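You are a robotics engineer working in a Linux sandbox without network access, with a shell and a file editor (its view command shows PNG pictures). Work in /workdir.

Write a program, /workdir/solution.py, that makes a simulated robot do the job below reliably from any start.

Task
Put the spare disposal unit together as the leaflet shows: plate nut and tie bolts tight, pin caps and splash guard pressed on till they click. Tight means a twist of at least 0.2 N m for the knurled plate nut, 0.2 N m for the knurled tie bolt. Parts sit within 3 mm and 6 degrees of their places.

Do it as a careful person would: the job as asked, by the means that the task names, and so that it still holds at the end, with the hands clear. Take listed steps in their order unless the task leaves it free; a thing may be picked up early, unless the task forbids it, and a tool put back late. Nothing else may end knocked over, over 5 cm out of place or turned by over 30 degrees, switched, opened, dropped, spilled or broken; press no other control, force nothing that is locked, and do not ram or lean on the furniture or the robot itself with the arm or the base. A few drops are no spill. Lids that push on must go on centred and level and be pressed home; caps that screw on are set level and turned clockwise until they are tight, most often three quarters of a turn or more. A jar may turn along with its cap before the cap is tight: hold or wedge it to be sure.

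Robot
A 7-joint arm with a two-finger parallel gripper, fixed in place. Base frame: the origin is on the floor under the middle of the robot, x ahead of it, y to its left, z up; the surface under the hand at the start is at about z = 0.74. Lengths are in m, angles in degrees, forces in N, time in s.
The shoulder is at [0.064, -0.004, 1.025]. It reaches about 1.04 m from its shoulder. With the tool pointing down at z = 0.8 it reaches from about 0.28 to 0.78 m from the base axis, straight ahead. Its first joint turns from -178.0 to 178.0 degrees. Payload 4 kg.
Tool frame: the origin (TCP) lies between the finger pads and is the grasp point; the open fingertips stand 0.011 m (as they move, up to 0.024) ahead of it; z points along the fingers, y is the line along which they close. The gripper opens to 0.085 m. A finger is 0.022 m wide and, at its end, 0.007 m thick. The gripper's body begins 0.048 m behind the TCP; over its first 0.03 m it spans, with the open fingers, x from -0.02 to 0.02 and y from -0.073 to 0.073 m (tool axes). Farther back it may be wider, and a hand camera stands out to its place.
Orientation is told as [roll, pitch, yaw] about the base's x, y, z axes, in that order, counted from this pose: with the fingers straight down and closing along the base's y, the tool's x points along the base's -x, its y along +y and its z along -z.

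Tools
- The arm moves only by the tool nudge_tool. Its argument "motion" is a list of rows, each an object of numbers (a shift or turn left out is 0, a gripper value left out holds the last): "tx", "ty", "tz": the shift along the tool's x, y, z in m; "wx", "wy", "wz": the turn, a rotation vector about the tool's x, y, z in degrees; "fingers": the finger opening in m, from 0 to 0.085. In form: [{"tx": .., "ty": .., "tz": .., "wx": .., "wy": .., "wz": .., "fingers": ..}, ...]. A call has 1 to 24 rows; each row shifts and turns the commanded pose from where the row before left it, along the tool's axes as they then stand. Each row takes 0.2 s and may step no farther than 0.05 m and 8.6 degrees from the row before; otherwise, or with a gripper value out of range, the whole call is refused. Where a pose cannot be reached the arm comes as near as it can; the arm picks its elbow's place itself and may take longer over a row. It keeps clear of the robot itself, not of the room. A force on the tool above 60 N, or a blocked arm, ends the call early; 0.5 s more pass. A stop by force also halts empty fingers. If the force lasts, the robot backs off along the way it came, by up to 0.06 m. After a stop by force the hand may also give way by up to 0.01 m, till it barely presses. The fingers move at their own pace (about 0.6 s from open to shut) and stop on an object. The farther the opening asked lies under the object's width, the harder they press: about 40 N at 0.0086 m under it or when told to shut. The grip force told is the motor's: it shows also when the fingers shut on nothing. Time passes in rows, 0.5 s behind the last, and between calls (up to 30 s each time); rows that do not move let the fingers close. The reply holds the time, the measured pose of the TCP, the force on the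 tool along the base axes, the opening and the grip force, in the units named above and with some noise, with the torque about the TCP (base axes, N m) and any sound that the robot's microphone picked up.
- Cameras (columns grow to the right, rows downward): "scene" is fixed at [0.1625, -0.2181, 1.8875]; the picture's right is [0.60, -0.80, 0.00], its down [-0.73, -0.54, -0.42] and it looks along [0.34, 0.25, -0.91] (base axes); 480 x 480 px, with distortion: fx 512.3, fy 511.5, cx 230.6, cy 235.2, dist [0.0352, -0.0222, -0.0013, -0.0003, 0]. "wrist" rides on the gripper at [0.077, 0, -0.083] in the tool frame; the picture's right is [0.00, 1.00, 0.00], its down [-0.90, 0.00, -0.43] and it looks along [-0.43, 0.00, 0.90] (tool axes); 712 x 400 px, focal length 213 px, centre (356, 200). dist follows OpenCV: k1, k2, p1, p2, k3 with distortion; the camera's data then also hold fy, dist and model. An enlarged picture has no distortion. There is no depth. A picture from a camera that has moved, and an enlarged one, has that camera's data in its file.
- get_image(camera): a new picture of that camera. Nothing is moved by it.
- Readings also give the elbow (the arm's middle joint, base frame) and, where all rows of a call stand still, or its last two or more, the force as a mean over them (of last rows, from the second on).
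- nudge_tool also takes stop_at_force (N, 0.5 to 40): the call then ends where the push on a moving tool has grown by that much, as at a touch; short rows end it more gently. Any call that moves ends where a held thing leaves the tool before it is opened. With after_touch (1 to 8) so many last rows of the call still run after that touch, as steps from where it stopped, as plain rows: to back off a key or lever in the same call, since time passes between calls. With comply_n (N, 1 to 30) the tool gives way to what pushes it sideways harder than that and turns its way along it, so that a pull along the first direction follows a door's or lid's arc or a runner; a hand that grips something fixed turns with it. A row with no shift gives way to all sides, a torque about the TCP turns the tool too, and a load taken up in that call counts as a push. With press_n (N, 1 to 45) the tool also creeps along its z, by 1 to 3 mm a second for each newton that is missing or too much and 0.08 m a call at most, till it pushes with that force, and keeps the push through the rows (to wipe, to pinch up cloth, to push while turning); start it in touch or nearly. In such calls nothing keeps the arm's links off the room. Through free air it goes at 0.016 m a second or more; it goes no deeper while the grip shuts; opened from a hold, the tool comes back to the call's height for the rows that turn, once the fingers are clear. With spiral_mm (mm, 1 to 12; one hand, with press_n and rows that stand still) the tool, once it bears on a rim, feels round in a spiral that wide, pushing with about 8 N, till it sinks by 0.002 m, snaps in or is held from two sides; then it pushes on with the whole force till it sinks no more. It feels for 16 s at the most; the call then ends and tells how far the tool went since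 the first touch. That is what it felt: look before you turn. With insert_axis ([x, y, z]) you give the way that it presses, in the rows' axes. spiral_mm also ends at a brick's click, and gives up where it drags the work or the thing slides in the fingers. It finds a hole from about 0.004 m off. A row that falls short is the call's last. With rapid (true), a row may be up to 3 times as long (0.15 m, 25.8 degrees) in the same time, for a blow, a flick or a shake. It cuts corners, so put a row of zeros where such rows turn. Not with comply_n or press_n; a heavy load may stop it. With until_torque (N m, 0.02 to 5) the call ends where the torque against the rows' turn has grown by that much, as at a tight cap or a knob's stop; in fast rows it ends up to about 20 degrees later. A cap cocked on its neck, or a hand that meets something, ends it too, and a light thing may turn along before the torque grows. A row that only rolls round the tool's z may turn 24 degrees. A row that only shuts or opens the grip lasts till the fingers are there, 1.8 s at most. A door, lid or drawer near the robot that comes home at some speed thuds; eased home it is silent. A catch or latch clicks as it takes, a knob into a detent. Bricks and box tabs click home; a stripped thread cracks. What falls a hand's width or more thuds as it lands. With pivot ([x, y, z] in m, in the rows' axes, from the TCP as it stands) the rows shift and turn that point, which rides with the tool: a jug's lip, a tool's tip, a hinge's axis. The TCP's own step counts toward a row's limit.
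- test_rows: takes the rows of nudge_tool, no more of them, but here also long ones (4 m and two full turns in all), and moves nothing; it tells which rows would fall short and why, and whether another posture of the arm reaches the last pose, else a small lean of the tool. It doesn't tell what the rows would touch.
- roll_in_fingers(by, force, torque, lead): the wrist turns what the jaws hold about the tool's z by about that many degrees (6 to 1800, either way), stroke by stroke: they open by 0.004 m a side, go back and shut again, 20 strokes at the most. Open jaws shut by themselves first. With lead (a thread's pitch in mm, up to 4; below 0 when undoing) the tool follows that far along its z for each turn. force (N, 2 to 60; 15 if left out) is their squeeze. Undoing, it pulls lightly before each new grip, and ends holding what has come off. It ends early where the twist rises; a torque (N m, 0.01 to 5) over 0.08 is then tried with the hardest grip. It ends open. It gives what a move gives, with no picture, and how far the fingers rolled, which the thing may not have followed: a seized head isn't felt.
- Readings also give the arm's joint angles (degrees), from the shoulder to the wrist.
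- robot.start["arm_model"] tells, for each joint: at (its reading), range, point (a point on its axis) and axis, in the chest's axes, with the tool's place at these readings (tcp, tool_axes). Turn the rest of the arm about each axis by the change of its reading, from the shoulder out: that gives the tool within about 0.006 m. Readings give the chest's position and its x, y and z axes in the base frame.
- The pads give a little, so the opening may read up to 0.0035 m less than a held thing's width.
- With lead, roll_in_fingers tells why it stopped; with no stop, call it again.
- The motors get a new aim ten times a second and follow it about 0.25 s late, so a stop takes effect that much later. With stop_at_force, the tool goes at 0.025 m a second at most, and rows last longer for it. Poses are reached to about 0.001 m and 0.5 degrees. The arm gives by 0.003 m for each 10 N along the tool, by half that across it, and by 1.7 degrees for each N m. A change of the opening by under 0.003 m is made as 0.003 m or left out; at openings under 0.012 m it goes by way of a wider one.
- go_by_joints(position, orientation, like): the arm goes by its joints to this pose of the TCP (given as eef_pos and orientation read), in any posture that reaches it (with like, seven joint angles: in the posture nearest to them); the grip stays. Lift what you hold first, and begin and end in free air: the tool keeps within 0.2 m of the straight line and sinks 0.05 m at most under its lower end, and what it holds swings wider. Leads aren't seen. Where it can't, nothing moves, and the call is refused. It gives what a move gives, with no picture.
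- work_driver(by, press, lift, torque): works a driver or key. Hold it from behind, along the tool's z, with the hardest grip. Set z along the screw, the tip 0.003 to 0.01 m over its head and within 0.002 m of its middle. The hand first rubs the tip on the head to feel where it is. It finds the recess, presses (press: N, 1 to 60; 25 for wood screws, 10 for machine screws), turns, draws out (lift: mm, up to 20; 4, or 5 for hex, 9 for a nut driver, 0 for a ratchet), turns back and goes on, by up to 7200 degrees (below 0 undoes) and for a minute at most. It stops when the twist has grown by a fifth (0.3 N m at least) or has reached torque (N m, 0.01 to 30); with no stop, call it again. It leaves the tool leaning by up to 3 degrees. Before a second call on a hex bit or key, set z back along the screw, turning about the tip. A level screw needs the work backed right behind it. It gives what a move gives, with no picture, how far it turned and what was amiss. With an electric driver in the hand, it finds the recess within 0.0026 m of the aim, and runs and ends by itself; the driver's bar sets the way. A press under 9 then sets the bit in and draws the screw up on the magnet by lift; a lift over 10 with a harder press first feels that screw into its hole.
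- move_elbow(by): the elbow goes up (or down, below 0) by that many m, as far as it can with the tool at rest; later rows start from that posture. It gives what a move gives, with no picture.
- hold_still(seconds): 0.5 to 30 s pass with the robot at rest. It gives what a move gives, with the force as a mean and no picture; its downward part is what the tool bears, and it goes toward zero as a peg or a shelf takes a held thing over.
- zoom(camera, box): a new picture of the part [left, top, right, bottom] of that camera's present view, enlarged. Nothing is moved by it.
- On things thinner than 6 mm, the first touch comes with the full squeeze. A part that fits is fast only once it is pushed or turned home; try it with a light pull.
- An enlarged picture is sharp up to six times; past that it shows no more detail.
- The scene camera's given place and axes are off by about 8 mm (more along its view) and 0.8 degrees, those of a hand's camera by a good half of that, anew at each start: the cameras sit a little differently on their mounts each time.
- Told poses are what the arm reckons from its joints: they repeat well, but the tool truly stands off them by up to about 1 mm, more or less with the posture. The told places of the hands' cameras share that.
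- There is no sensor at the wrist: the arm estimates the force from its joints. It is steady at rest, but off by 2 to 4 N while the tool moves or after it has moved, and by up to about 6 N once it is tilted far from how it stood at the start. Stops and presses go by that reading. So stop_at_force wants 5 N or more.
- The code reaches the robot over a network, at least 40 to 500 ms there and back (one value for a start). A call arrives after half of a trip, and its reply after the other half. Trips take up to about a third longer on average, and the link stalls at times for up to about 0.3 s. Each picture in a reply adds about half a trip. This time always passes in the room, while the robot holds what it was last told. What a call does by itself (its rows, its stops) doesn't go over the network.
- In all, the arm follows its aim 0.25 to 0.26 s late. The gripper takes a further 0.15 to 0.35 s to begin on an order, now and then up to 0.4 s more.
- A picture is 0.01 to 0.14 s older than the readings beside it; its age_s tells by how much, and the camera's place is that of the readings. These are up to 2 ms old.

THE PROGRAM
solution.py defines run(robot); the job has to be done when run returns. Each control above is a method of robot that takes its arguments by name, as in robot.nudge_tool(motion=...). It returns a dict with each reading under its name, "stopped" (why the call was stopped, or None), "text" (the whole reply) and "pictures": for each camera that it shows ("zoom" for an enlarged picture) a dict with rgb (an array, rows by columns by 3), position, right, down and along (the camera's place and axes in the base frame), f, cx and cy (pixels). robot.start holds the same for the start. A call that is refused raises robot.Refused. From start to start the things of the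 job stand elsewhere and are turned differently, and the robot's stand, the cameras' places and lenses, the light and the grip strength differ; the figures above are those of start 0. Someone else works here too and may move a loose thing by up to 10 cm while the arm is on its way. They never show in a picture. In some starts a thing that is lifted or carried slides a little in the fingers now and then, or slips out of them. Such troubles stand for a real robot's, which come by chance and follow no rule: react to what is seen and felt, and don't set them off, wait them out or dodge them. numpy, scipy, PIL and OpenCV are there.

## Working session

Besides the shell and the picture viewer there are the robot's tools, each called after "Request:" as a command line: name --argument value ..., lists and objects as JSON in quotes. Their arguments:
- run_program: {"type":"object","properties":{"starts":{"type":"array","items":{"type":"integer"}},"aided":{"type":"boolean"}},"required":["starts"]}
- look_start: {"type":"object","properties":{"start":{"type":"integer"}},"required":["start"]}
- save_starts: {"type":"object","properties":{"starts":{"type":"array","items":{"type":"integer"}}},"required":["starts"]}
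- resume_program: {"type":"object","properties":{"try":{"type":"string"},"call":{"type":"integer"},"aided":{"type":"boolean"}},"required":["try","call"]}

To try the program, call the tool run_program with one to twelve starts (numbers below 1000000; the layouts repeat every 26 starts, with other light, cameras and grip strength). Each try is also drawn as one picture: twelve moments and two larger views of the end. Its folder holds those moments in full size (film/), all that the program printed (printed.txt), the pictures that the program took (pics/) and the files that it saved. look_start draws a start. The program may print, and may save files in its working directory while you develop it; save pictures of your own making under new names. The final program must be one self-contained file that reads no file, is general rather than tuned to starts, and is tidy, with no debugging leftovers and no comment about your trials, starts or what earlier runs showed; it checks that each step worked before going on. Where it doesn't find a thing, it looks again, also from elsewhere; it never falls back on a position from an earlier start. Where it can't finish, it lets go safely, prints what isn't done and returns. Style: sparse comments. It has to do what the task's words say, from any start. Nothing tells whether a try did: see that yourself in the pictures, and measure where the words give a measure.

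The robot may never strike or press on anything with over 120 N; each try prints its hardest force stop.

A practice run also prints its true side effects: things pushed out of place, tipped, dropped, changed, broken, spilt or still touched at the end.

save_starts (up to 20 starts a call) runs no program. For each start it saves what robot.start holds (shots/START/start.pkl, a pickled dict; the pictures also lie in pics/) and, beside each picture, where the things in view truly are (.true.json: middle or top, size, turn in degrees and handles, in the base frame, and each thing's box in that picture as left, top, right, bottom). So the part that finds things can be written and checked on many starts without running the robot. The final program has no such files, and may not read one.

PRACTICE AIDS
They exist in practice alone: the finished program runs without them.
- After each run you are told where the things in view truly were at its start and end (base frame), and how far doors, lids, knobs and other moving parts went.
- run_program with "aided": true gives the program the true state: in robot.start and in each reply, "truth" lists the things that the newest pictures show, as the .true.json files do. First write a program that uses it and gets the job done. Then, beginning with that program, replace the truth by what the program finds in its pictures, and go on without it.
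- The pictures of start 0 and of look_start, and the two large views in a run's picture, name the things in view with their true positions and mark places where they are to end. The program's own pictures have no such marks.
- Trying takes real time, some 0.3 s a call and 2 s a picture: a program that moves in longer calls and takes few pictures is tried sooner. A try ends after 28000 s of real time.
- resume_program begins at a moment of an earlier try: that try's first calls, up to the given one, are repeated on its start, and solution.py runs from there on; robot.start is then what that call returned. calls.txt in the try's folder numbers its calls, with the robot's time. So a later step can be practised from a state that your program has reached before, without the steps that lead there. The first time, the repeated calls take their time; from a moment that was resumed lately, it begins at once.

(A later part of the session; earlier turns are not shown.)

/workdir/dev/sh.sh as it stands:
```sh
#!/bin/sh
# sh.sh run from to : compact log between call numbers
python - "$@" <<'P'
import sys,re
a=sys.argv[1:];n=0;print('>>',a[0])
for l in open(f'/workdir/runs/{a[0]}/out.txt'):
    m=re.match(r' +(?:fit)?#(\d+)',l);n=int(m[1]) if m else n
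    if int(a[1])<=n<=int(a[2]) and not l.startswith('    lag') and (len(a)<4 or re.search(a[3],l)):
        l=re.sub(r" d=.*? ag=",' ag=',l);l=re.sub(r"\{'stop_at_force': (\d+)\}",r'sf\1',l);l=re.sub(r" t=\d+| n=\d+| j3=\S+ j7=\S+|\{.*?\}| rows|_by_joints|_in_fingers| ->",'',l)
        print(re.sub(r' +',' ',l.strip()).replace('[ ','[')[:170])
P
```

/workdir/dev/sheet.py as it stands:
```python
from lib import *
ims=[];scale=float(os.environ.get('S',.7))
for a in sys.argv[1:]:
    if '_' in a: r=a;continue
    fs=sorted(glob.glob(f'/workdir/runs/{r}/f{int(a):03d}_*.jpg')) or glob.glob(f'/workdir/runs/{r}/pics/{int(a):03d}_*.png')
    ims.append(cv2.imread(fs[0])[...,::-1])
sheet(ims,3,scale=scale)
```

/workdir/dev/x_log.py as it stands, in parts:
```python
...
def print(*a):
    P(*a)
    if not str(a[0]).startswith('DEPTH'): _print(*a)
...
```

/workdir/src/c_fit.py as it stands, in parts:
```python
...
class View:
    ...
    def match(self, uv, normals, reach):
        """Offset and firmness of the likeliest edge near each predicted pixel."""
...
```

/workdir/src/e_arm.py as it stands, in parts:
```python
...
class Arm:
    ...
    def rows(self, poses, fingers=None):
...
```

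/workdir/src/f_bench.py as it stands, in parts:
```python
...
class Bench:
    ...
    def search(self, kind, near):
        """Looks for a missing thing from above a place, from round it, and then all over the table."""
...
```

Request:
run_program --starts '[25,51,22,96,92,53,54,57,59,65,66,70]' --aided true

```text
start 25: the program ran to its end; ended at 1267 s after 578 calls; force stops 0; side effects: none; picture: runs/032_start25/film.png
truly, at the start (base frame, m): shaft seal middle [0.42, -0.085, 0.744], turned -17.0 degrees; turning plate middle [0.511, 0.178, 0.751], turned 5.0 degrees; swivel lug middle [0.453, 0.036, 0.745], turned 29.0 degrees; swivel lug middle [0.472, 0.415, 0.745], turned 105.0 degrees; slotted ring middle [0.483, 0.338, 0.757], turned 89.0 degrees; green gasket middle [0.687, 0.344, 0.755], turned -65.0 degrees; black hopper middle [0.681, -0.201, 0.783], turned -94.0 degrees; mounting ring middle [0.531, -0.419, 0.744], turned 84.0 degrees; knurled plate nut middle [0.679, 0.164, 0.75], turned -9.0 degrees; splash guard middle [0.738, -0.369, 0.748], turned 165.0 degrees; red pin cap middle [0.446, -0.012, 0.745], turned -26.0 degrees; red pin cap middle [0.405, 0.325, 0.745], turned -88.0 degrees; knurled tie bolt middle [0.433, -0.267, 0.77], turned 81.0 degrees; knurled tie bolt middle [0.515, -0.352, 0.752], turned -156.0 degrees; knurled tie bolt middle [0.563, -0.149, 0.748], turned -68.0 degrees; bolt block middle [0.48, -0.2, 0.76], turned -90.0 degrees
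truly, at the end (base frame, m): turning plate middle [0.625, 0.0, 0.844], turned -91.0 degrees; swivel lug middle [0.624, -0.031, 0.842], turned 88.0 degrees; slotted ring middle [0.625, 0.0, 0.842], turned 45.0 degrees; green gasket middle [0.626, 0.0, 0.848], turned 96.0 degrees; black hopper middle [0.61, 0.001, 0.894], turned -90.0 degrees; mounting ring middle [0.531, -0.419, 0.744], turned 84.0 degrees; knurled plate nut middle [0.625, 0.0, 0.859], turned -42.0 degrees; splash guard middle [0.738, -0.369, 0.748], turned 165.0 degrees; knurled tie bolt middle [0.743, 0.153, 0.748], turned -41.0 degrees; knurled tie bolt middle [0.665, -0.069, 0.886], turned 133.0 degrees; disposal unit motor middle [0.612, -0.005, 0.802], turned -90.0 degrees; leaflet middle [0.894, 0.286, 0.873], turned -89.0 degrees; ring rest middle [0.687, 0.345, 0.746], turned -65.0 degrees; bolt block middle [0.48, -0.2, 0.76], turned -90.0 degrees
drop plate o
drop cap 90
Stopped, as the hand has no room there. Not done: install the tie bolt, screw in the tie bolt, tighten the tie bolt, install the mounting ring, install the splash guard.

start 51: the program ran to its end; ended at 1323 s after 619 calls; force stops 0; side effects: none; picture: runs/032_start51/film.png
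truly, at the start (base frame, m): shaft seal middle [0.42, -0.085, 0.744], turned -17.0 degrees; turning plate middle [0.511, 0.178, 0.751], turned 5.0 degrees; swivel lug middle [0.453, 0.036, 0.745], turned 29.0 degrees; swivel lug middle [0.472, 0.415, 0.745], turned 105.0 degrees; slotted ring middle [0.483, 0.338, 0.757], turned 89.0 degrees; green gasket middle [0.687, 0.344, 0.755], turned -65.0 degrees; black hopper middle [0.681, -0.201, 0.783], turned -94.0 degrees; mounting ring middle [0.531, -0.419, 0.744], turned 84.0 degrees; knurled plate nut middle [0.679, 0.164, 0.75], turned -9.0 degrees; splash guard middle [0.738, -0.369, 0.748], turned 165.0 degrees; red pin cap middle [0.446, -0.012, 0.745], turned -26.0 degrees; red pin cap middle [0.405, 0.325, 0.745], turned -88.0 degrees; knurled tie bolt middle [0.433, -0.267, 0.77], turned 81.0 degrees; knurled tie bolt middle [0.515, -0.352, 0.752], turned -156.0 degrees; knurled tie bolt middle [0.563, -0.149, 0.748], turned -68.0 degrees; bolt block middle [0.48, -0.2, 0.76], turned -90.0 degrees
truly, at the end (base frame, m): turning plate middle [0.625, 0.0, 0.844], turned -93.0 degrees; swivel lug middle [0.624, -0.031, 0.842], turned 88.0 degrees; slotted ring middle [0.625, 0.0, 0.842], turned 45.0 degrees; green gasket middle [0.625, 0.0, 0.848], turned -1.0 degrees; black hopper middle [0.609, 0.0, 0.894], turned -90.0 degrees; mounting ring middle [0.531, -0.419, 0.744], turned 84.0 degrees; knurled plate nut middle [0.625, 0.0, 0.859], turned -119.0 degrees; splash guard middle [0.738, -0.369, 0.748], turned 165.0 degrees; red pin cap middle [0.624, -0.031, 0.853], turned -135.0 degrees; knurled tie bolt middle [0.665, 0.07, 0.886], turned 84.0 degrees; knurled tie bolt middle [0.515, -0.352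, 0.752], turned -156.0 degrees; knurled tie bolt middle [0.665, -0.069, 0.886], turned 132.0 degrees; disposal unit motor middle [0.611, -0.005, 0.802], turned -90.0 degrees; leaflet middle [0.894, 0.286, 0.873], turned -89.0 degrees; ring rest middle [0.687, 0.346, 0.746], turned -64.0 degrees; bolt block middle [0.48, -0.2, 0.76], turned -90.0 degrees
drop nut 90
drop cap 180
no flip
Stopped, as the hand has no room there. Not done: install the tie bolt, screw in the tie bolt, tighten the tie bolt, install the mounting ring, install the splash guard.

start 22: the program ran to its end; ended at 2445 s after 912 calls; force stops 0; side effects: none; picture: runs/032_start22/film.png
truly, at the start (base frame, m): shaft seal middle [0.437, -0.004, 0.744], turned -5.0 degrees; turning plate middle [0.472, 0.22, 0.751], turned -11.0 degrees; swivel lug middle [0.444, 0.432, 0.745], turned 157.0 degrees; swivel lug middle [0.385, 0.105, 0.745], turned 110.0 degrees; slotted ring middle [0.422, 0.34, 0.757], turned -89.0 degrees; green gasket middle [0.623, 0.208, 0.755], turned -74.0 degrees; black hopper middle [0.668, -0.214, 0.783], turned 110.0 degrees; mounting ring middle [0.432, -0.399, 0.744], turned -78.0 degrees; knurled plate nut middle [0.533, 0.347, 0.75], turned -36.0 degrees; splash guard middle [0.682, -0.406, 0.748], turned -172.0 degrees; red pin cap middle [0.453, 0.118, 0.745], turned -95.0 degrees; red pin cap middle [0.379, 0.034, 0.745], turned -164.0 degrees; knurled tie bolt middle [0.439, -0.383, 0.753], turned -159.0 degrees; knurled tie bolt middle [0.486, -0.29, 0.748], turned 127.0 degrees; knurled tie bolt middle [0.454, -0.494, 0.748], turned 110.0 degrees; bolt block middle [0.43, -0.2, 0.76], turned -90.0 degrees
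truly, at the end (base frame, m): turning plate middle [0.575, 0.0, 0.844], turned -90.0 degrees; swivel lug middle [0.575, -0.031, 0.842], turned 89.0 degrees; slotted ring middle [0.575, 0.0, 0.842], turned -131.0 degrees; green gasket middle [0.575, 0.001, 0.848], turned -111.0 degrees; black hopper middle [0.583, 0.012, 0.894], turned 150.0 degrees; mounting ring middle [0.575, -0.001, 0.909], turned -22.0 degrees; knurled plate nut middle [0.575, 0.0, 0.859], turned -81.0 degrees; splash guard middle [0.575, -0.001, 0.934], turned -153.0 degrees; red pin cap middle [0.575, -0.031, 0.853], turned -142.0 degrees; knurled tie bolt middle [0.615, 0.069, 0.88], turned 12.0 degrees; knurled tie bolt middle [0.615, -0.069, 0.88], turned 123.0 degrees; knurled tie bolt middle [0.495, 0.0, 0.88], turned 170.0 degrees; disposal unit motor middle [0.562, -0.005, 0.802], turned -90.0 degrees; ring rest middle [0.624, 0.203, 0.746], turned -76.0 degrees; bolt block middle [0.43, -0.2, 0.76], turned -90.0 degrees; leaflet middle [0.842, 0.27, 0.873], turned -90.0 degrees
drop plate o
drop cap 90
drop mount o
The disposal unit is put together.

start 96: the program ran to its end; ended at 2247 s after 746 calls; force stops 0; side effects: none; picture: runs/032_start96/film.png
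truly, at the start (base frame, m): shaft seal middle [0.023, 0.618, 0.744], turned 44.0 degrees; turning plate middle [0.21, 0.427, 0.751], turned 82.0 degrees; swivel lug middle [0.144, 0.577, 0.745], turned 96.0 degrees; slotted ring middle [0.001, 0.753, 0.757], turned -151.0 degrees; green gasket middle [0.178, 0.807, 0.755], turned -36.0 degrees; black hopper middle [0.494, 0.398, 0.783], turned 139.0 degrees; mounting ring middle [0.597, 0.187, 0.744], turned -78.0 degrees; knurled plate nut middle [0.251, 0.62, 0.75], turned 136.0 degrees; splash guard middle [0.751, 0.327, 0.748], turned 177.0 degrees; red pin cap middle [0.191, 0.603, 0.745], turned 148.0 degrees; red pin cap middle [0.072, 0.61, 0.745], turned -143.0 degrees; knurled tie bolt middle [0.474, 0.147, 0.748], turned -127.0 degrees; knurled tie bolt middle [0.535, 0.197, 0.752], turned -101.0 degrees; knurled tie bolt middle [0.314, 0.314, 0.748], turned -152.0 degrees; disposal unit motor middle [0.33, 0.535, 0.802], turned -45.0 degrees; bolt block middle [0.389, 0.317, 0.76], turned -42.0 degrees
truly, at the end (base frame, m): turning plate middle [0.336, 0.549, 0.844], turned 134.0 degrees; swivel lug middle [0.314, 0.571, 0.842], turned 135.0 degrees; slotted ring middle [0.336, 0.549, 0.842], turned -179.0 degrees; green gasket middle [0.335, 0.548, 0.848], turned -52.0 degrees; black hopper middle [0.331, 0.563, 0.894], turned -165.0 degrees; mounting ring middle [0.335, 0.548, 0.909], turned -172.0 degrees; knurled plate nut middle [0.336, 0.549, 0.859], turned 105.0 degrees; splash guard middle [0.335, 0.549, 0.934], turned -146.0 degrees; red pin cap middle [0.314, 0.571, 0.853], turned -161.0 degrees; knurled tie bolt middle [0.314, 0.626, 0.88], turned 84.0 degrees; knurled tie bolt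 middle [0.413, 0.528, 0.88], turned 22.0 degrees; knurled tie bolt middle [0.28, 0.491, 0.88], turned -150.0 degrees; disposal unit motor middle [0.33, 0.535, 0.802], turned -45.0 degrees; bolt block middle [0.389, 0.318, 0.76], turned -42.0 degrees; leaflet middle [0.345, 0.918, 0.873], turned -47.0 degrees; ring rest middle [0.178, 0.807, 0.746], turned -36.0 degrees
drop plate o
drop cap 90
drop mount o
The disposal unit is put together.

start 92: the program ran to its end; ended at 2169 s after 622 calls; force stops 0; side effects: none; picture: runs/032_start92/film.png
truly, at the start (base frame, m): shaft seal middle [0.264, 0.336, 0.744], turned 141.0 degrees; turning plate middle [0.2, 0.455, 0.751], turned -106.0 degrees; swivel lug middle [0.473, 0.239, 0.745], turned -123.0 degrees; swivel lug middle [0.002, 0.67, 0.745], turned -81.0 degrees; slotted ring middle [0.104, 0.593, 0.757], turned -51.0 degrees; green gasket middle [0.284, 0.626, 0.755], turned -30.0 degrees; black hopper middle [0.672, 0.369, 0.783], turned 22.0 degrees; mounting ring middle [0.589, 0.026, 0.744], turned -27.0 degrees; knurled plate nut middle [0.164, 0.356, 0.75], turned -86.0 degrees; splash guard middle [0.743, 0.093, 0.748], turned -152.0 degrees; red pin cap middle [-0.043, 0.571, 0.745], turned 26.0 degrees; red pin cap middle [0.085, 0.483, 0.745], turned 143.0 degrees; knurled tie bolt middle [0.492, 0.491, 0.748], turned 64.0 degrees; knurled tie bolt middle [0.588, 0.159, 0.748], turned -127.0 degrees; knurled tie bolt middle [0.527, 0.084, 0.748], turned 122.0 degrees; bolt block middle [0.445, 0.163, 0.76], turned -45.0 degrees
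truly, at the end (base frame, m): turning plate middle [0.407, 0.407, 0.844], turned 132.0 degrees; swivel lug middle [0.386, 0.429, 0.842], turned -48.0 degrees; slotted ring middle [0.406, 0.407, 0.842], turned -90.0 degrees; green gasket middle [0.406, 0.407, 0.848], turned -6.0 degrees; black hopper middle [0.421, 0.402, 0.894], turned 75.0 degrees; mounting ring middle [0.406, 0.407, 0.909], turned 19.0 degrees; knurled plate nut middle [0.406, 0.407, 0.859], turned -114.0 degrees; splash guard middle [0.406, 0.406, 0.934], turned -104.0 degrees; red pin cap middle [0.386, 0.43, 0.853], turned 147.0 degrees; knurled tie bolt middle [0.484, 0.386, 0.88], turned 101.0 degrees; knurled tie bolt middle [0.386, 0.484, 0.88], turned -7.0 degrees; knurled tie bolt middle [0.35, 0.35, 0.88], turned -130.0 degrees; disposal unit motor middle [0.4, 0.394, 0.802], turned -45.0 degrees; bolt block middle [0.445, 0.162, 0.76], turned -45.0 degrees; ring rest middle [0.284, 0.624, 0.746], turned -29.0 degrees; leaflet middle [0.404, 0.786, 0.873], turned -45.0 degrees
drop seal o
drop nut t
drop lug t
drop cap t
The disposal unit is put together.

start 53: the program ran to its end; ended at 2184 s after 698 calls; force stops 0; side effects: none; picture: runs/032_start53/film.png
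truly, at the start (base frame, m): shaft seal middle [0.449, 0.476, 0.744], turned -37.0 degrees; turning plate middle [0.394, 0.194, 0.751], turned -95.0 degrees; swivel lug middle [0.542, 0.46, 0.745], turned 152.0 degrees; swivel lug middle [0.649, -0.037, 0.745], turned 61.0 degrees; slotted ring middle [0.446, 0.32, 0.757], turned -84.0 degrees; green gasket middle [0.596, 0.312, 0.755], turned -93.0 degrees; black hopper middle [0.726, -0.176, 0.783], turned 87.0 degrees; mounting ring middle [0.4, -0.436, 0.744], turned 5.0 degrees; knurled plate nut middle [0.46, 0.415, 0.75], turned 53.0 degrees; splash guard middle [0.624, -0.433, 0.748], turned -151.0 degrees; red pin cap middle [0.519, 0.416, 0.745], turned -114.0 degrees; red pin cap middle [0.339, 0.273, 0.745], turned -29.0 degrees; knurled tie bolt middle [0.453, -0.298, 0.748], turned -79.0 degrees; knurled tie bolt middle [0.309, -0.278, 0.748], turned 2.0 degrees; knurled tie bolt middle [0.424, -0.489, 0.752], turned 13.0 degrees; disposal unit motor middle [0.512, -0.005, 0.802], turned -90.0 degrees
truly, at the end (base frame, m): turning plate middle [0.525, 0.0, 0.844], turned -92.0 degrees; swivel lug middle [0.526, 0.03, 0.842], turned 88.0 degrees; slotted ring middle [0.525, 0.0, 0.842], turned -120.0 degrees; green gasket middle [0.526, 0.0, 0.848], turned -128.0 degrees; black hopper middle [0.533, 0.012, 0.894], turned 149.0 degrees; mounting ring middle [0.526, 0.0, 0.909], turned 50.0 degrees; knurled plate nut middle [0.525, 0.0, 0.859], turned 3.0 degrees; splash guard middle [0.525, 0.0, 0.934], turned -105.0 degrees; red pin cap middle [0.526, 0.031, 0.853], turned -69.0 degrees; knurled tie bolt middle [0.565, -0.07, 0.88], turned -55.0 degrees; knurled tie bolt middle [0.566, 0.069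, 0.88], turned -6.0 degrees; knurled tie bolt middle [0.445, 0.0, 0.88], turned 18.0 degrees; disposal unit motor middle [0.512, -0.005, 0.802], turned -90.0 degrees; bolt block middle [0.38, -0.2, 0.76], turned -90.0 degrees
drop nut 180
drop lug 90
drop guard o
The disposal unit is put together.

start 54: the program ran to its end; ended at 2541 s after 850 calls; force stops 0; side effects: none; picture: runs/032_start54/film.png
truly, at the start (base frame, m): shaft seal middle [0.5, 0.37, 0.744], turned -166.0 degrees; turning plate middle [0.602, 0.393, 0.751], turned 68.0 degrees; swivel lug middle [0.497, 0.51, 0.745], turned 12.0 degrees; swivel lug middle [0.57, 0.294, 0.745], turned 169.0 degrees; slotted ring middle [0.612, 0.589, 0.757], turned -117.0 degrees; green gasket middle [0.76, 0.44, 0.755], turned -90.0 degrees; black hopper middle [0.887, -0.046, 0.783], turned 59.0 degrees; mounting ring middle [0.552, -0.266, 0.744], turned -3.0 degrees; knurled plate nut middle [0.66, 0.023, 0.75], turned 74.0 degrees; splash guard middle [0.691, -0.313, 0.748], turned -16.0 degrees; red pin cap middle [0.519, 0.116, 0.745], turned -44.0 degrees; red pin cap middle [0.516, 0.424, 0.745], turned -106.0 degrees; knurled tie bolt middle [0.675, -0.049, 0.748], turned 65.0 degrees; knurled tie bolt middle [0.509, 0.261, 0.748], turned -166.0 degrees; knurled tie bolt middle [0.702, -0.187, 0.748], turned 43.0 degrees; bolt block middle [0.53, -0.05, 0.76], turned -90.0 degrees
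truly, at the end (base frame, m): turning plate middle [0.676, 0.151, 0.844], turned 90.0 degrees; swivel lug middle [0.676, 0.182, 0.842], turned 89.0 degrees; slotted ring middle [0.675, 0.151, 0.842], turned -150.0 degrees; green gasket middle [0.675, 0.151, 0.848], turned -125.0 degrees; black hopper middle [0.683, 0.138, 0.894], turned 30.0 degrees; mounting ring middle [0.675, 0.146, 0.933], turned 42.0 degrees; knurled plate nut middle [0.675, 0.151, 0.859], turned 74.0 degrees; splash guard middle [0.691, -0.313, 0.748], turned -16.0 degrees; red pin cap middle [0.676, 0.182, 0.853], turned -127.0 degrees; knurled tie bolt middle [0.715, 0.082, 0.88], turned 106.0 degrees; knurled tie bolt middle [0.715, 0.22, 0.88], turned 28.0 degrees; knurled tie bolt middle [0.595, 0.151, 0.88], turned 41.0 degrees; disposal unit motor middle [0.662, 0.146, 0.802], turned -90.0 degrees; bolt block middle [0.53, -0.05, 0.76], turned -90.0 degrees; ring rest middle [0.76, 0.438, 0.746], turned -92.0 degrees
drop nut 90
no flip
drop cap 180
drop mount o
Stopped, as the fingers did not close on it. Not done: install the mounting ring, install the splash guard.

start 57: the program ran to its end; ended at 2218 s after 765 calls; force stops 0; side effects: none; picture: runs/032_start57/film.png
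truly, at the start (base frame, m): shaft seal middle [0.627, -0.398, 0.744], turned 68.0 degrees; turning plate middle [0.708, -0.002, 0.751], turned -29.0 degrees; swivel lug middle [0.5, -0.212, 0.745], turned 144.0 degrees; swivel lug middle [0.794, -0.076, 0.745], turned 73.0 degrees; slotted ring middle [0.566, -0.097, 0.757], turned -21.0 degrees; green gasket middle [0.765, -0.195, 0.755], turned -133.0 degrees; black hopper middle [0.451, -0.582, 0.783], turned 135.0 degrees; mounting ring middle [0.088, -0.578, 0.744], turned -147.0 degrees; knurled plate nut middle [0.636, -0.26, 0.75], turned -65.0 degrees; red pin cap middle [0.37, -0.277, 0.745], turned -57.0 degrees; red pin cap middle [0.589, -0.214, 0.745], turned -53.0 degrees; knurled tie bolt middle [0.225, -0.371, 0.748], turned -38.0 degrees; knurled tie bolt middle [0.412, -0.75, 0.748], turned 71.0 degrees; disposal unit motor middle [0.499, -0.365, 0.802], turned -135.0 degrees; bolt block middle [0.269, -0.41, 0.76], turned -135.0 degrees; ring rest middle [0.765, -0.195, 0.746], turned -133.0 degrees
truly, at the end (base frame, m): slotted ring middle [0.513, -0.371, 0.842], turned -44.0 degrees; green gasket middle [0.512, -0.371, 0.848], turned -156.0 degrees; black hopper middle [0.526, -0.367, 0.894], turned 105.0 degrees; mounting ring middle [0.523, -0.37, 0.935], turned -99.0 degrees; splash guard middle [0.171, -0.707, 0.748], turned -84.0 degrees; red pin cap middle [0.491, -0.393, 0.853], turned -8.0 degrees; knurled tie bolt middle [0.492, -0.448, 0.88], turned 91.0 degrees; knurled tie bolt middle [0.456, -0.315, 0.88], turned 107.0 degrees; knurled tie bolt middle [0.59, -0.35, 0.88], turned 139.0 degrees; bolt block middle [0.269, -0.41, 0.76], turned -135.0 degrees
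drop plate o
drop cap 90
drop mount o
Stopped, as it was not found. Not done: install the mounting ring, install the splash guard.

start 59: the program ran to its end; ended at 2344 s after 734 calls; force stops 0; side effects: none; picture: runs/032_start59/film.png
truly, at the start (base frame, m): shaft seal middle [0.43, 0.124, 0.744], turned 80.0 degrees; turning plate middle [0.51, 0.209, 0.751], turned -92.0 degrees; swivel lug middle [0.377, 0.043, 0.745], turned -95.0 degrees; swivel lug middle [0.429, 0.073, 0.745], turned -174.0 degrees; slotted ring middle [0.5, 0.412, 0.757], turned -9.0 degrees; green gasket middle [0.65, 0.287, 0.755], turned -94.0 degrees; black hopper middle [0.764, -0.16, 0.783], turned 103.0 degrees; mounting ring middle [0.496, -0.41, 0.744], turned 6.0 degrees; knurled plate nut middle [0.415, 0.177, 0.75], turned 134.0 degrees; splash guard middle [0.716, -0.398, 0.748], turned -65.0 degrees; red pin cap middle [0.409, 0.439, 0.745], turned -60.0 degrees; red pin cap middle [0.418, 0.255, 0.745], turned -35.0 degrees; knurled tie bolt middle [0.379, -0.35, 0.748], turned 67.0 degrees; knurled tie bolt middle [0.42, -0.04, 0.748], turned 127.0 degrees; knurled tie bolt middle [0.534, -0.297, 0.748], turned 166.0 degrees; disposal unit motor middle [0.562, -0.005, 0.802], turned -90.0 degrees
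truly, at the end (base frame, m): turning plate middle [0.575, 0.0, 0.844], turned -91.0 degrees; swivel lug middle [0.575, -0.03, 0.842], turned -91.0 degrees; slotted ring middle [0.574, 0.001, 0.842], turned -45.0 degrees; green gasket middle [0.575, 0.0, 0.848], turned -67.0 degrees; black hopper middle [0.582, 0.013, 0.894], turned 150.0 degrees; mounting ring middle [0.576, 0.0, 0.909], turned 9.0 degrees; knurled plate nut middle [0.575, 0.0, 0.859], turned 86.0 degrees; splash guard middle [0.575, 0.0, 0.934], turned -64.0 degrees; red pin cap middle [0.575, -0.031, 0.853], turned -85.0 degrees; knurled tie bolt middle [0.615, 0.069, 0.88], turned 3.0 degrees; knurled tie bolt middle [0.615, -0.069, 0.88], turned 94.0 degrees; knurled tie bolt middle [0.495, 0.0, 0.88], turned 176.0 degrees; disposal unit motor middle [0.561, -0.005, 0.802], turned -90.0 degrees; bolt block middle [0.43, -0.2, 0.76], turned -90.0 degrees; ring rest middle [0.65, 0.286, 0.746], turned -93.0 degrees
drop plate o
drop cap 90
drop mount o
The disposal unit is put together.

start 65: the program ran to its end; ended at 1831 s after 615 calls; force stops 0; side effects: none; picture: runs/032_start65/film.png
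truly, at the start (base frame, m): shaft seal middle [0.346, 0.298, 0.744], turned -126.0 degrees; turning plate middle [0.482, 0.303, 0.751], turned 81.0 degrees; swivel lug middle [0.546, 0.397, 0.745], turned -72.0 degrees; swivel lug middle [0.393, 0.351, 0.745], turned -91.0 degrees; slotted ring middle [0.407, 0.116, 0.757], turned -174.0 degrees; green gasket middle [0.653, 0.362, 0.755], turned -85.0 degrees; black hopper middle [0.74, -0.253, 0.783], turned 86.0 degrees; mounting ring middle [0.45, -0.379, 0.744], turned 70.0 degrees; knurled plate nut middle [0.515, 0.169, 0.75], turned -110.0 degrees; splash guard middle [0.637, -0.41, 0.748], turned 85.0 degrees; red pin cap middle [0.575, 0.216, 0.745], turned -45.0 degrees; red pin cap middle [0.419, 0.477, 0.745], turned -5.0 degrees; knurled tie bolt middle [0.516, -0.11, 0.748], turned 128.0 degrees; knurled tie bolt middle [0.7, 0.03, 0.748], turned 162.0 degrees; knurled tie bolt middle [0.376, -0.198, 0.748], turned -154.0 degrees; bolt block middle [0.43, -0.15, 0.76], turned -90.0 degrees
truly, at the end (base frame, m): turning plate middle [0.575, 0.05, 0.844], turned 88.0 degrees; swivel lug middle [0.575, 0.081, 0.842], turned -91.0 degrees; slotted ring middle [0.575, 0.051, 0.842], turned -180.0 degrees; green gasket middle [0.575, 0.051, 0.848], turned -115.0 degrees; black hopper middle [0.582, 0.064, 0.894], turned 150.0 degrees; mounting ring middle [0.574, 0.051, 0.909], turned 97.0 degrees; knurled plate nut middle [0.575, 0.051, 0.859], turned -144.0 degrees; splash guard middle [0.575, 0.051, 0.934], turned 119.0 degrees; red pin cap middle [0.576, 0.081, 0.853], turned -52.0 degrees; knurled tie bolt middle [0.615, 0.12, 0.88], turned -57.0 degrees; knurled tie bolt middle [0.615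, -0.018, 0.88], turned 146.0 degrees; knurled tie bolt middle [0.495, 0.05, 0.88], turned 115.0 degrees; disposal unit motor middle [0.562, 0.046, 0.802], turned -90.0 degrees; bolt block middle [0.43, -0.15, 0.76], turned -90.0 degrees; leaflet middle [0.846, 0.317, 0.873], turned -89.0 degrees
drop seal o
drop nut t
drop lug t
drop cap t
The disposal unit is put together.

start 66: the program ran to its end; ended at 687 s after 282 calls; force stops 0; side effects: none; picture: runs/032_start66/film.png
truly, at the start (base frame, m): shaft seal middle [0.264, 0.336, 0.744], turned 141.0 degrees; turning plate middle [0.2, 0.455, 0.751], turned -106.0 degrees; swivel lug middle [0.473, 0.239, 0.745], turned -123.0 degrees; swivel lug middle [0.002, 0.67, 0.745], turned -81.0 degrees; slotted ring middle [0.104, 0.593, 0.757], turned -51.0 degrees; green gasket middle [0.284, 0.626, 0.755], turned -30.0 degrees; black hopper middle [0.672, 0.369, 0.783], turned 22.0 degrees; mounting ring middle [0.589, 0.026, 0.744], turned -27.0 degrees; knurled plate nut middle [0.164, 0.356, 0.75], turned -86.0 degrees; splash guard middle [0.743, 0.093, 0.748], turned -152.0 degrees; red pin cap middle [-0.043, 0.571, 0.745], turned 26.0 degrees; red pin cap middle [0.085, 0.483, 0.745], turned 143.0 degrees; knurled tie bolt middle [0.492, 0.491, 0.748], turned 64.0 degrees; knurled tie bolt middle [0.588, 0.159, 0.748], turned -127.0 degrees; knurled tie bolt middle [0.527, 0.084, 0.748], turned 122.0 degrees; disposal unit motor middle [0.401, 0.393, 0.802], turned -45.0 degrees
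truly, at the end (base frame, m): shaft seal middle [0.407, 0.407, 0.829], turned 126.0 degrees; turning plate middle [0.523, 0.526, 0.751], turned -22.0 degrees; swivel lug middle [0.473, 0.239, 0.745], turned -123.0 degrees; swivel lug middle [0.002, 0.67, 0.745], turned -81.0 degrees; slotted ring middle [0.104, 0.593, 0.757], turned -51.0 degrees; green gasket middle [0.284, 0.626, 0.755], turned -30.0 degrees; black hopper middle [0.672, 0.369, 0.783], turned 22.0 degrees; mounting ring middle [0.589, 0.026, 0.744], turned -27.0 degrees; knurled plate nut middle [0.164, 0.356, 0.75], turned -86.0 degrees; splash guard middle [0.743, 0.093, 0.748], turned -152.0 degrees; red pin cap middle [-0.043, 0.571, 0.745], turned 26.0 degrees; red pin cap middle [0.085, 0.483, 0.745], turned 143.0 degrees; knurled tie bolt middle [0.49, 0.495, 0.748], turned 62.0 degrees; knurled tie bolt middle [0.588, 0.159, 0.748], turned -127.0 degrees; knurled tie bolt middle [0.527, 0.084, 0.748], turned 122.0 degrees
drop plate o
Stopped, as it was not found. Not done: install the turning plate, install the plate nut, screw in the plate nut, tighten the plate nut, install the swivel lug, install the pin cap, install the slotted ring, install the gasket, install the hopper, install the tie bolt, screw in the tie bolt, tighten the tie bolt, install the mounting ring, install the splash guard.

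start 70: the program ran to its end; ended at 2465 s after 905 calls; force stops 0; side effects: none; picture: runs/032_start70/film.png
truly, at the start (base frame, m): shaft seal middle [0.023, 0.618, 0.744], turned 44.0 degrees; turning plate middle [0.21, 0.427, 0.751], turned 82.0 degrees; swivel lug middle [0.404, 0.621, 0.745], turned 50.0 degrees; swivel lug middle [0.144, 0.577, 0.745], turned 96.0 degrees; slotted ring middle [0.001, 0.753, 0.757], turned -151.0 degrees; green gasket middle [0.178, 0.807, 0.755], turned -36.0 degrees; black hopper middle [0.494, 0.398, 0.783], turned 139.0 degrees; mounting ring middle [0.597, 0.187, 0.744], turned -78.0 degrees; knurled plate nut middle [0.251, 0.62, 0.75], turned 136.0 degrees; splash guard middle [0.751, 0.327, 0.748], turned 177.0 degrees; red pin cap middle [0.191, 0.603, 0.745], turned 148.0 degrees; red pin cap middle [0.072, 0.61, 0.745], turned -143.0 degrees; knurled tie bolt middle [0.474, 0.147, 0.748], turned -127.0 degrees; knurled tie bolt middle [0.535, 0.197, 0.752], turned -101.0 degrees; knurled tie bolt middle [0.314, 0.314, 0.748], turned -152.0 degrees; bolt block middle [0.389, 0.317, 0.76], turned -42.0 degrees
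truly, at the end (base frame, m): turning plate middle [0.336, 0.549, 0.844], turned 134.0 degrees; slotted ring middle [0.336, 0.549, 0.842], turned 180.0 degrees; green gasket middle [0.336, 0.548, 0.848], turned -54.0 degrees; black hopper middle [0.332, 0.563, 0.894], turned -165.0 degrees; mounting ring middle [0.336, 0.548, 0.909], turned -33.0 degrees; knurled plate nut middle [0.336, 0.549, 0.859], turned 88.0 degrees; splash guard middle [0.63, 0.339, 0.748], turned -119.0 degrees; red pin cap middle [0.357, 0.527, 0.853], turned 175.0 degrees; knurled tie bolt middle [0.279, 0.492, 0.88], turned 160.0 degrees; knurled tie bolt middle [0.315, 0.626, 0.88], turned -59.0 degrees; knurled tie bolt middle [0.413, 0.528, 0.88], turned 161.0 degrees; bolt block middle [0.388, 0.316, 0.76], turned -41.0 degrees; disposal unit motor middle [0.33, 0.535, 0.802], turned -45.0 degrees
drop nut 180
no flip
drop lug 90
drop guard o
Stopped, as a move fell short (stopped in row 3: the held thing left the tool; the commanded pose is now the measured one). Not done: install the splash guard.
```

```bash
cd /workdir/dev; cat > t_turn.py <<'EOF'
import glob,re,sys,numpy as np
for pat in sys.argv[1:]:
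  for d in sorted(glob.glob('/workdir/runs/'+pat)):
    L=open(d+'/out.txt').read().split('\n');rows=[];last=None;nut=[];step='';s=''
    for l in L:
        if re.match('== (tighten|install|screw_in)',l): step=' '.join(l.split()[1:3]);s+=' |'*step.startswith('tighten')
        m=re.search(r'rolled: ([\d.]+)',l)
        if m and (step.startswith('tighten') or 'STOP' in l): s+=f" {float(m[1]):.0f}"+('-' if 'STOP' not in l else '' if 'asked for' in l else '!')+'E'*step.startswith('screw')
        if l.startswith(' truth'):
            t=eval(l[6:])
            if 'nut' in step and t: nut.append(t[0][1])
            if step=='install bolt': last=t
            if step=='tighten bolt': rows.append(t)
    out=[]
    for p,y in last or []:
        ys=[next((q[1] for q in r if np.hypot(q[0][0]-p[0],q[0][1]-p[1])<20),np.nan) for r in rows]
        out.append([int((y-a+180)%360-180) for a in ys if a==a][-1:])
    if s: print(d.split('start')[-1],'nut',(nut[0]-nut[-1])%360 if nut else None,*out,s)
EOF
python t_turn.py '032_*'; sh sh.sh 032_start25 380 600 'plan|==|TROUBLE in install|confirm bolt' | cut -c1-150 | head -40
```

```text
22 nut 16.0 [33] [42] [29]  | 41 1 | 42 151 | 37 177 | 36 1 | 180- 190 | 1 161
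25 nut 19.0 [] [] []  | 180- 17
51 nut 21.0 [] [] []  | 180- 1
53 nut 18.0 [35] [31] [29]  | 180- 43 | 180- 2 | 180- 540- 15 | 180- 230 | 180- 191 | 180- 1
54 nut 17.0 [39] [29] [25]  | 180- 2 | 180- 184 | 180- 161 | 180- 1 | 180- 183 | 160! 1
57 nut 14.0 [38] [25]  | 37 1 | 57 0 | 180- 181 | 37 239 | 180- 361 | 180- 2
59 nut 20.0 [34] [40] [33]  | 180- 21 | 180- 193 | 180- 247 | 180- 466- 1 | 180- 372 | 180- 237
65 nut 20.0 [30] [38] [32]  | 180- 73 | 180- 1 | 37 1 | 180- 61 | 180- 0 | 180- 2
70 nut 16.0 [78] [29] [39]  | 59 36 | 180- 230 | 180- 31 | 180- 192 | 180- 195 | 150! 2
92 nut 17.0 [38] [34] [28]  | 180- 1 360!E 0!E | 180- 1 | 180- 181 | 180- 212 | 180- 210 | 180- 180
96 nut 19.0 [33] [40] [26]  | 180- 21 | 180- 1 | 150 1 | 42 1 | 180- 161 | 180- 2
>> 032_start25
== install ring (call 382, real 1480)
plan ring [482.32 337.69 740. ] tilt 0.0 yaw -0.6 pick lean 0 q=[40. 53. 0. 74. -0. 53. 109.] place lean 0 q=[1. 50. 0. 62. -0. 68. 104.] 3.4s
== install gasket (call 403, real 1514)
plan gasket [686.13 342.92 752. ] tilt 0.0 yaw 0.0 pick lean 8 q=[31. 61. 0. 56. 9. 61. 100.] place lean 8 q=[-1. 53. 0. 54. -7. 78. -57.] 6.4s
TROUBLE in install it does not sit well in the fingers
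== recover (call 417, real 1546)
== set_down (call 418, real 1548)
== install gasket (call 424, real 1560)
plan gasket [578. 155. 740.] tilt 0.0 yaw 180.0 pick lean 8 q=[15. 57. 0. 68. -8. 59. -56.] place lean 8 q=[-3. 52. 0. 55. -8. 75. -70.] 4.1s
== install hopper (call 444, real 1587)
plan hopper [695.54 -201.83 740. ] tilt 0.0 yaw 26.4 pick lean 0 q=[-19. 54. 0. 60. 0. 65. -75.] place lean 0 q=[0. 34. 0. 79. -0. 67. -90.] 0.2s
== install bolt (call 464, real 1617)
plan bolt [603.54 -133.08 742.58] tilt 82.6 yaw -158.3 pick lean 27 q=[-36. 46. 0. 102. -44. 40. 89.] place lean 60 q=[-31. 38. 0. 112. -98. 50. -35.]
fit#469 confirm bolt [604.17 -132.79 742.82] tilt 82.6 yaw -158.3 ag=0.83 err=[0.6 0.1 0.5]
== install bolt (call 492, real 1671)
plan bolt [402.52 -279.76 740.84] tilt 49.7 yaw -9.4 pick lean 40 q=[-16. 60. 0. 68. 25. 86. 23.] place lean 10 q=[4. 38. 0. 73. -5. 60. 28.] 1.0s
fit#498 confirm bolt [402.39 -280.75 741.88] tilt 50.2 yaw -8.9 ag=0.45 err=[0.4 -0.3 0.1]
TROUBLE in install it does not go into its place
== recover (call 562, real 1811)
== set_down (call 563, real 1813)
== recover (call 563, real 1813)
== set_down (call 564, real 1814)
== recover (call 564, real 1814)
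== set_down (call 565, real 1816)
== recover (call 565, real 1816)
== set_down (call 566, real 1817)
== recover (call 566, real 1817)
== set_down (call 567, real 1819)
== recover (call 567, real 1819)
== set_down (call 568, real 1820)
== recover (call 568, real 1821)
== set_down (call 569, real 1822)
== recover (call 569, real 1822)
== set_down (call 570, real 1823)
== recover (call 570, real 1823)
== set_down (call 571, real 1825)
== recover (call 571, real 1825)
== set_down (call 572, real 1826)
== recover (call 572, real 1826)
```

```bash
cd /workdir/dev; sh sh.sh 032_start25 498 524 | cut -c1-150; sh sh.sh 032_start25 560 565 | cut -c1-120;  sh sh.sh 032_start51 400 620 'plan bolt|== (ins|reg|dra)|TROUBLE in install|confirm bolt' | cut -c1-150 | head -20; sh sh.sh 032_start92 400 500 'screw_in|roll|TROUBLE|inspect bolt' | cut -c1-170
```

```text
>> 032_start25
fit#498 confirm bolt [402.39 -280.75 741.88] tilt 50.2 yaw -8.9 ag=0.45 err=[0.4 -0.3 0.1]
sure 0.50
#499 2 [468. -250.6 841.5] F[-0.6, -1.2, 1.6] w=33.6/0
#500 7 sf8 [467.8 -251.4 810.1] F[0.4, -1.7, 2.0] w=33.6/0
#501 1 f=16.0 [467.9 -251.4 810.3] F[0.4, -1.8, 2.1] w=24.8/40
#502 4 [468.5 -251.4 854.6] F[-0.1, -3.0, -1.6] w=24.8/40
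#503 9 [468.4 -251.1 1085.2] F[-0.4, -0.8, -0.4] w=24.8/40
#504 go [658.6 67.4 1085.3] F[-0.6, -1.2, 1.1] w=24.8/40
#505 3 [659.1 67.2 1047.1] F[0.8, -0.2, 1.8] w=24.8/40
fit#506 check_grasp bolt [665.75 72.83 948.89] tilt 1.6 yaw 15.5 ag=0.64 err=[0.5 0.6 0.9]
fit#506 check_grasp bolt [667.91 74.19 949.05] tilt 3.1 yaw 15.4 ag=0.60 err=[1.4 1.3 1. ]
#507 8 sf8 [658.6 67.2 1008.1] F[0.5, -0.4, 2.5] w=24.8/40
fit#508 check_grasp bolt [667.82 72.14 909.89] tilt 2.8 yaw 15.5 ag=0.58 err=[2. 1. 0.8]
fit#508 check_grasp bolt [667.73 72.05 909.77] tilt 2.8 yaw 15.5 ag=0.57 err=[1.9 0.9 0.7]
fit#509 sight hopper [624.7 0.46 850.42] tilt 0.1 yaw 30.2 ag=0.55 err=[22.3 -13.5 -0.7]
#510 2 [659. 67.6 1006.6] F[0.6, -0.8, 2.4] w=24.8/40
#511 6 sf8 [659.1 68.2 1004.7] F[1.2, -1.0, 4.2] w=24.8/40 stopped in row 6 (force) STOP
#512 5 sf13 [659.7 68.6 1003.9] F[-0.1, -0.1, 15.2] w=24.8/40
DEPTH bolt [0.56 1.21 51.31]
#513 3 [659.4 67.8 1011.7] F[1.1, -1.2, -0.8] w=24.8/40
#514 1 sf8 [659.5 67.6 1008.6] F[1.0, -1.4, 0.3] w=24.8/39
fit#515 check_grasp bolt [666.86 71.29 909.88] tilt 1.7 yaw 15.5 ag=0.58 err=[3.7 2.7 0.9]
fit#515 check_grasp bolt [662.84 68.72 909.74] tilt 1.5 yaw 15.4 ag=0.59 err=[1.7 1.5 0.7]
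fit#516 sight hopper [624.56 0.58 850.32] tilt 0.1 yaw 30.2 ag=0.59 err=[22.2 -13.4 -0.8]
#517 2 [659.6 67.8 1005.2] F[0.5, -1.6, 1.1] w=24.8/40
#518 6 sf8 [660.1 68. 1004.2] F[0.2, -2.0, 2.1] w=24.8/40 stopped in row 6 (force) STOP
#519 5 sf13 [660.8 68.6 1003.8] F[-0.4, -1.8, 13.4] w=24.8/40
DEPTH bolt [1.38 0.88 51.13]
#520 3 [660.2 67.7 1012.2] F[-0.4, -0.4, -0.2] w=24.8/40
#521 1 sf8 [660.4 67.7 1009.2] F[-0.1, -0.4, 0.7] w=24.8/40
fit#522 check_grasp bolt [657.67 65.55 910.74] tilt 6.0 yaw 15.4 ag=0.57 err=[1.6 0.9 0.5]
fit#522 check_grasp bolt [658.2 65.98 910.33] tilt 5.4 yaw 15.3 ag=0.57 err=[1.8 1.1 0.1]
fit#523 sight hopper [624.61 0.6 850.27] tilt 0.1 yaw 30.2 ag=0.62 err=[22.2 -13.3 -0.9]
#524 2 [660. 66.7 1005.6] F[0.7, -0.3, 1.2] w=24.8/40
>> 032_start25
#560 6 sf8 [655.8 64.4 1003.8] F[1.1, -1.5, 2.1] w=24.8/40 stopped in row 6 (force) STOP
#561 5 sf13 [657.3 65.2 1003.2] F[-0.5, -0.5, 13.6] w=24.8/40
DEPTH bolt [1.34 0.49 51.4 ]
#562 3 [655.9 64.2 1010.8] F[0.9, -0.2, -1.2] w=24.8/40
TROUBLE in install it does not go into its place
== recover (call 562, real 1811)
#563 4 [656.1 63.7 1046.1] F[0.4, -0.7, 0.0] w=24.8/40
== set_down (call 563, real 1813)
TROUBLE in set_down the hand has no room there
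TROUBLE in recover the hand has no room there
== recover (call 563, real 1813)
#564 2 [656. 63.7 1046.2] F[0.5, -0.6, 0.1] w=24.8/39
== set_down (call 564, real 1814)
TROUBLE in set_down the hand has no room there
TROUBLE in recover the hand has no room there
== recover (call 564, real 1814)
#565 2 [656. 63.7 1046.1] F[0.3, -0.6, 0.1] w=24.8/40
== set_down (call 565, real 1816)
TROUBLE in set_down the hand has no room there
TROUBLE in recover the hand has no room there
== recover (call 565, real 1816)
>> 032_start51
== install ring (call 400, real 1536)
== install gasket (call 422, real 1574)
TROUBLE in install it does not sit well in the fingers
== install gasket (call 443, real 1609)
TROUBLE in install it does not sit well in the fingers
== install gasket (call 462, real 1646)
== install hopper (call 483, real 1676)
== install bolt (call 504, real 1710)
plan bolt [603.95 -132.1 742.6 ] tilt 82.6 yaw -158.1 pick lean 27 q=[-36. 46. 0. 102. -44. 40. 89.] place lean 60 q=[-31. 38. 0. 112. -98. 50. -35.] 
fit#509 confirm bolt [604.84 -131.6 742.78] tilt 82.6 yaw -157.5 ag=0.92 err=[1.5 0.7 0.4]
== install bolt (call 532, real 1763)
plan bolt [401.62 -279.04 742.76] tilt 50.8 yaw -9.9 pick lean 41 q=[-16. 60. 0. 67. 25. 87. 23.] place lean 10 q=[4. 38. 0. 72. -5. 61. 28.] 1.0s
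fit#538 confirm bolt [400.92 -278.76 742.58] tilt 51.0 yaw -10.8 ag=0.54 err=[-0.2 0.6 0.2]
TROUBLE in install it does not go into its place
>> 032_start92
fit#423 inspect bolt [385.16 484.1 842.67] tilt 0.3 yaw -30.6 ag=0.71 err=[-1. 0.1 0.7]
fit#423 inspect bolt [392.19 480.1 845.72] tilt 8.3 yaw -30.6 ag=0.51 err=[0.7 -0.8 3.3]
fit#492 inspect bolt [349.97 349.33 842.46] tilt 0.2 yaw 135.6 ag=0.63 err=[0.1 -0.6 0.5]
fit#492 inspect bolt [348.93 348.16 842.93] tilt 1.4 yaw 135.6 ag=0.55 err=[-0.3 -1.1 0.9]
== screw_in bolt (call 492, real 1617)
#497 roll [483. 386.6 940.2] F[0.4, -0.4, 0.5] w=38.0/0 fingers rolled: 900.0| strokes: 6
#498 roll [483.3 386.4 940.6] F[1.9, -1.0, 0.4] w=38.0/0 fingers rolled: 730.0| strokes: 5
#499 roll [483.2 386.1 940.6] F[1.2, 0.6, 0.2] w=38.0/0 fingers rolled: 518.0| strokes: 4
```

```bash
cd /workdir/dev; sh sh.sh 032_start92 496 570 '==|roll|TROUBLE|inspect bolt|truth' | cut -c1-190 | head -40; S=0.75 PYTHONPATH=.:$PYTHONPATH python sheet.py 032_start25 506 508 515 417 032_start51 547 436
```

```text
>> 032_start92
#497 roll [483. 386.6 940.2] F[0.4, -0.4, 0.5] w=38.0/0 fingers rolled: 900.0| strokes: 6
#498 roll [483.3 386.4 940.6] F[1.9, -1.0, 0.4] w=38.0/0 fingers rolled: 730.0| strokes: 5
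#499 roll [483.2 386.1 940.6] F[1.2, 0.6, 0.2] w=38.0/0 fingers rolled: 518.0| strokes: 4
fit#502 inspect bolt [483.24 385.39 835.77] tilt 0.2 yaw -44.4 ag=0.54 err=[-0.9 -0.5 -0.2]
fit#502 inspect bolt [484.48 387.17 836.6 ] tilt 1.9 yaw -44.4 ag=0.48 err=[-0.5 0.1 0.6]
truth [([484.0, 386.0, 880.0], 153.0), ([386.0, 484.0, 886.0], 26.0), ([350.0, 350.0, 886.0], -102.0)]
== screw_in bolt (call 502, real 1904)
#507 roll [384.7 483.9 943.2] F[0.7, -0.7, 2.2] w=37.7/0 fingers rolled: 900.0| strokes: 6
#508 roll [384.5 483.8 943.2] F[0.8, 0.4, 0.8] w=37.7/0 fingers rolled: 900.0| strokes: 6
#509 roll [384.7 484.4 943.2] F[1.3, 1.2, 1.0] w=38.0/0 fingers rolled: 348.0| strokes: 3
fit#512 inspect bolt [385.13 483.34 836.51] tilt 0.2 yaw -44.4 ag=0.56 err=[-1. -0.8 0.5]
fit#512 inspect bolt [383.31 480.54 837. ] tilt 1.9 yaw -44.4 ag=0.59 err=[-1.9 -2.2 1. ]
truth [([484.0, 386.0, 880.0], 153.0), ([386.0, 484.0, 880.0], 42.0), ([350.0, 350.0, 886.0], -102.0)]
== screw_in bolt (call 512, real 2246)
#518 roll [348.7 349.3 943.6] F[1.4, -1.1, -0.3] w=37.7/0 fingers rolled: 930.0| strokes: 6
#519 roll [349.2 349.2 944. ] F[1.8, 0.7, 0.6] w=37.7/0 fingers rolled: 720.0| strokes: 5
#520 roll [350.1 349.6 948. ] F[0.5, 0.7, 1.7] w=0.0/23 fingers rolled: 360.0| strokes: 3| stopped: the grip shut on nothing STOP
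#521 roll [350.2 349.4 948. ] F[0.7, 0.6, 1.2] w=0.0/24 fingers rolled: 0.0| strokes: 0| stopped: the jaws are shut, and hold nothing STOP
fit#524 inspect bolt [349.68 348.73 836.73] tilt 0.3 yaw -44.4 ag=0.54 err=[-0.2 -1.1 0.7]
fit#524 inspect bolt [352.73 348.51 837.23] tilt 1.9 yaw -44.5 ag=0.59 err=[1.3 -1.1 1.2]
truth [([484.0, 386.0, 880.0], 153.0), ([385.0, 484.0, 880.0], 42.0), ([350.0, 350.0, 880.0], 44.0)]
== tighten bolt (call 524, real 2641)
#530 roll [482.6 386.7 936.2] F[0.3, -0.2, 0.3] w=38.0/0 fingers rolled: 180.0| strokes: 2
#531 roll [482.9 386. 936.4] F[-0.2, 0.3, 0.9] w=37.7/0 fingers rolled: 1.0| strokes: 2| stopped: the twist at the wrist rose to the torque asked for STOP
fit#534 inspect bolt [483.69 385.92 836.28] tilt 0.3 yaw -44.4 ag=0.61 err=[-0.3 0.2 0.3]
truth [([484.0, 386.0, 880.0], 105.0), ([385.0, 484.0, 880.0], 42.0), ([350.0, 350.0, 880.0], 44.0)]
== tighten bolt (call 534, real 2722)
#539 roll [384.8 483.4 936.9] F[1.8, 0.2, -0.4] w=38.0/0 fingers rolled: 180.0| strokes: 2
#540 roll [384. 482.9 937.6] F[1.0, -0.7, 2.4] w=37.7/0 fingers rolled: 181.0| strokes: 6| stopped: the twist at the wrist rose to the torque asked for STOP
fit#543 inspect bolt [385.34 483.31 836.37] tilt 0.3 yaw -44.4 ag=0.59 err=[0.4 -0.4 0.4]
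truth [([484.0, 386.0, 880.0], 105.0), ([385.0, 484.0, 880.0], -2.0), ([350.0, 350.0, 880.0], 44.0)]
== tighten bolt (call 543, real 2840)
#548 roll [349.9 349.9 937.2] F[2.8, 0.3, 1.5] w=37.7/0 fingers rolled: 180.0| strokes: 3
#549 roll [349.9 349.1 938.1] F[0.4, 0.7, 0.3] w=37.7/0 fingers rolled: 212.0| strokes: 4| stopped: the twist at the wrist rose to the torque asked for STOP
fit#552 inspect bolt [349.34 348.62 835.98] tilt 0.3 yaw -44.4 ag=0.59 err=[-0.6 -1.2 -0. ]
truth [([484.0, 386.0, 880.0], 105.0), ([385.0, 484.0, 880.0], -2.0), ([350.0, 350.0, 880.0], -130.0)]
== tighten bolt (call 552, real 2960)
#558 roll [482.6 384.9 936.8] F[0.9, 0.9, 0.2] w=38.0/0 fingers rolled: 180.0| strokes: 3
#559 roll [482. 385.5 937.6] F[1.4, 0.9, 1.1] w=38.0/0 fingers rolled: 210.0| strokes: 4| stopped: the twist at the wrist rose to the torque asked for STOP
```

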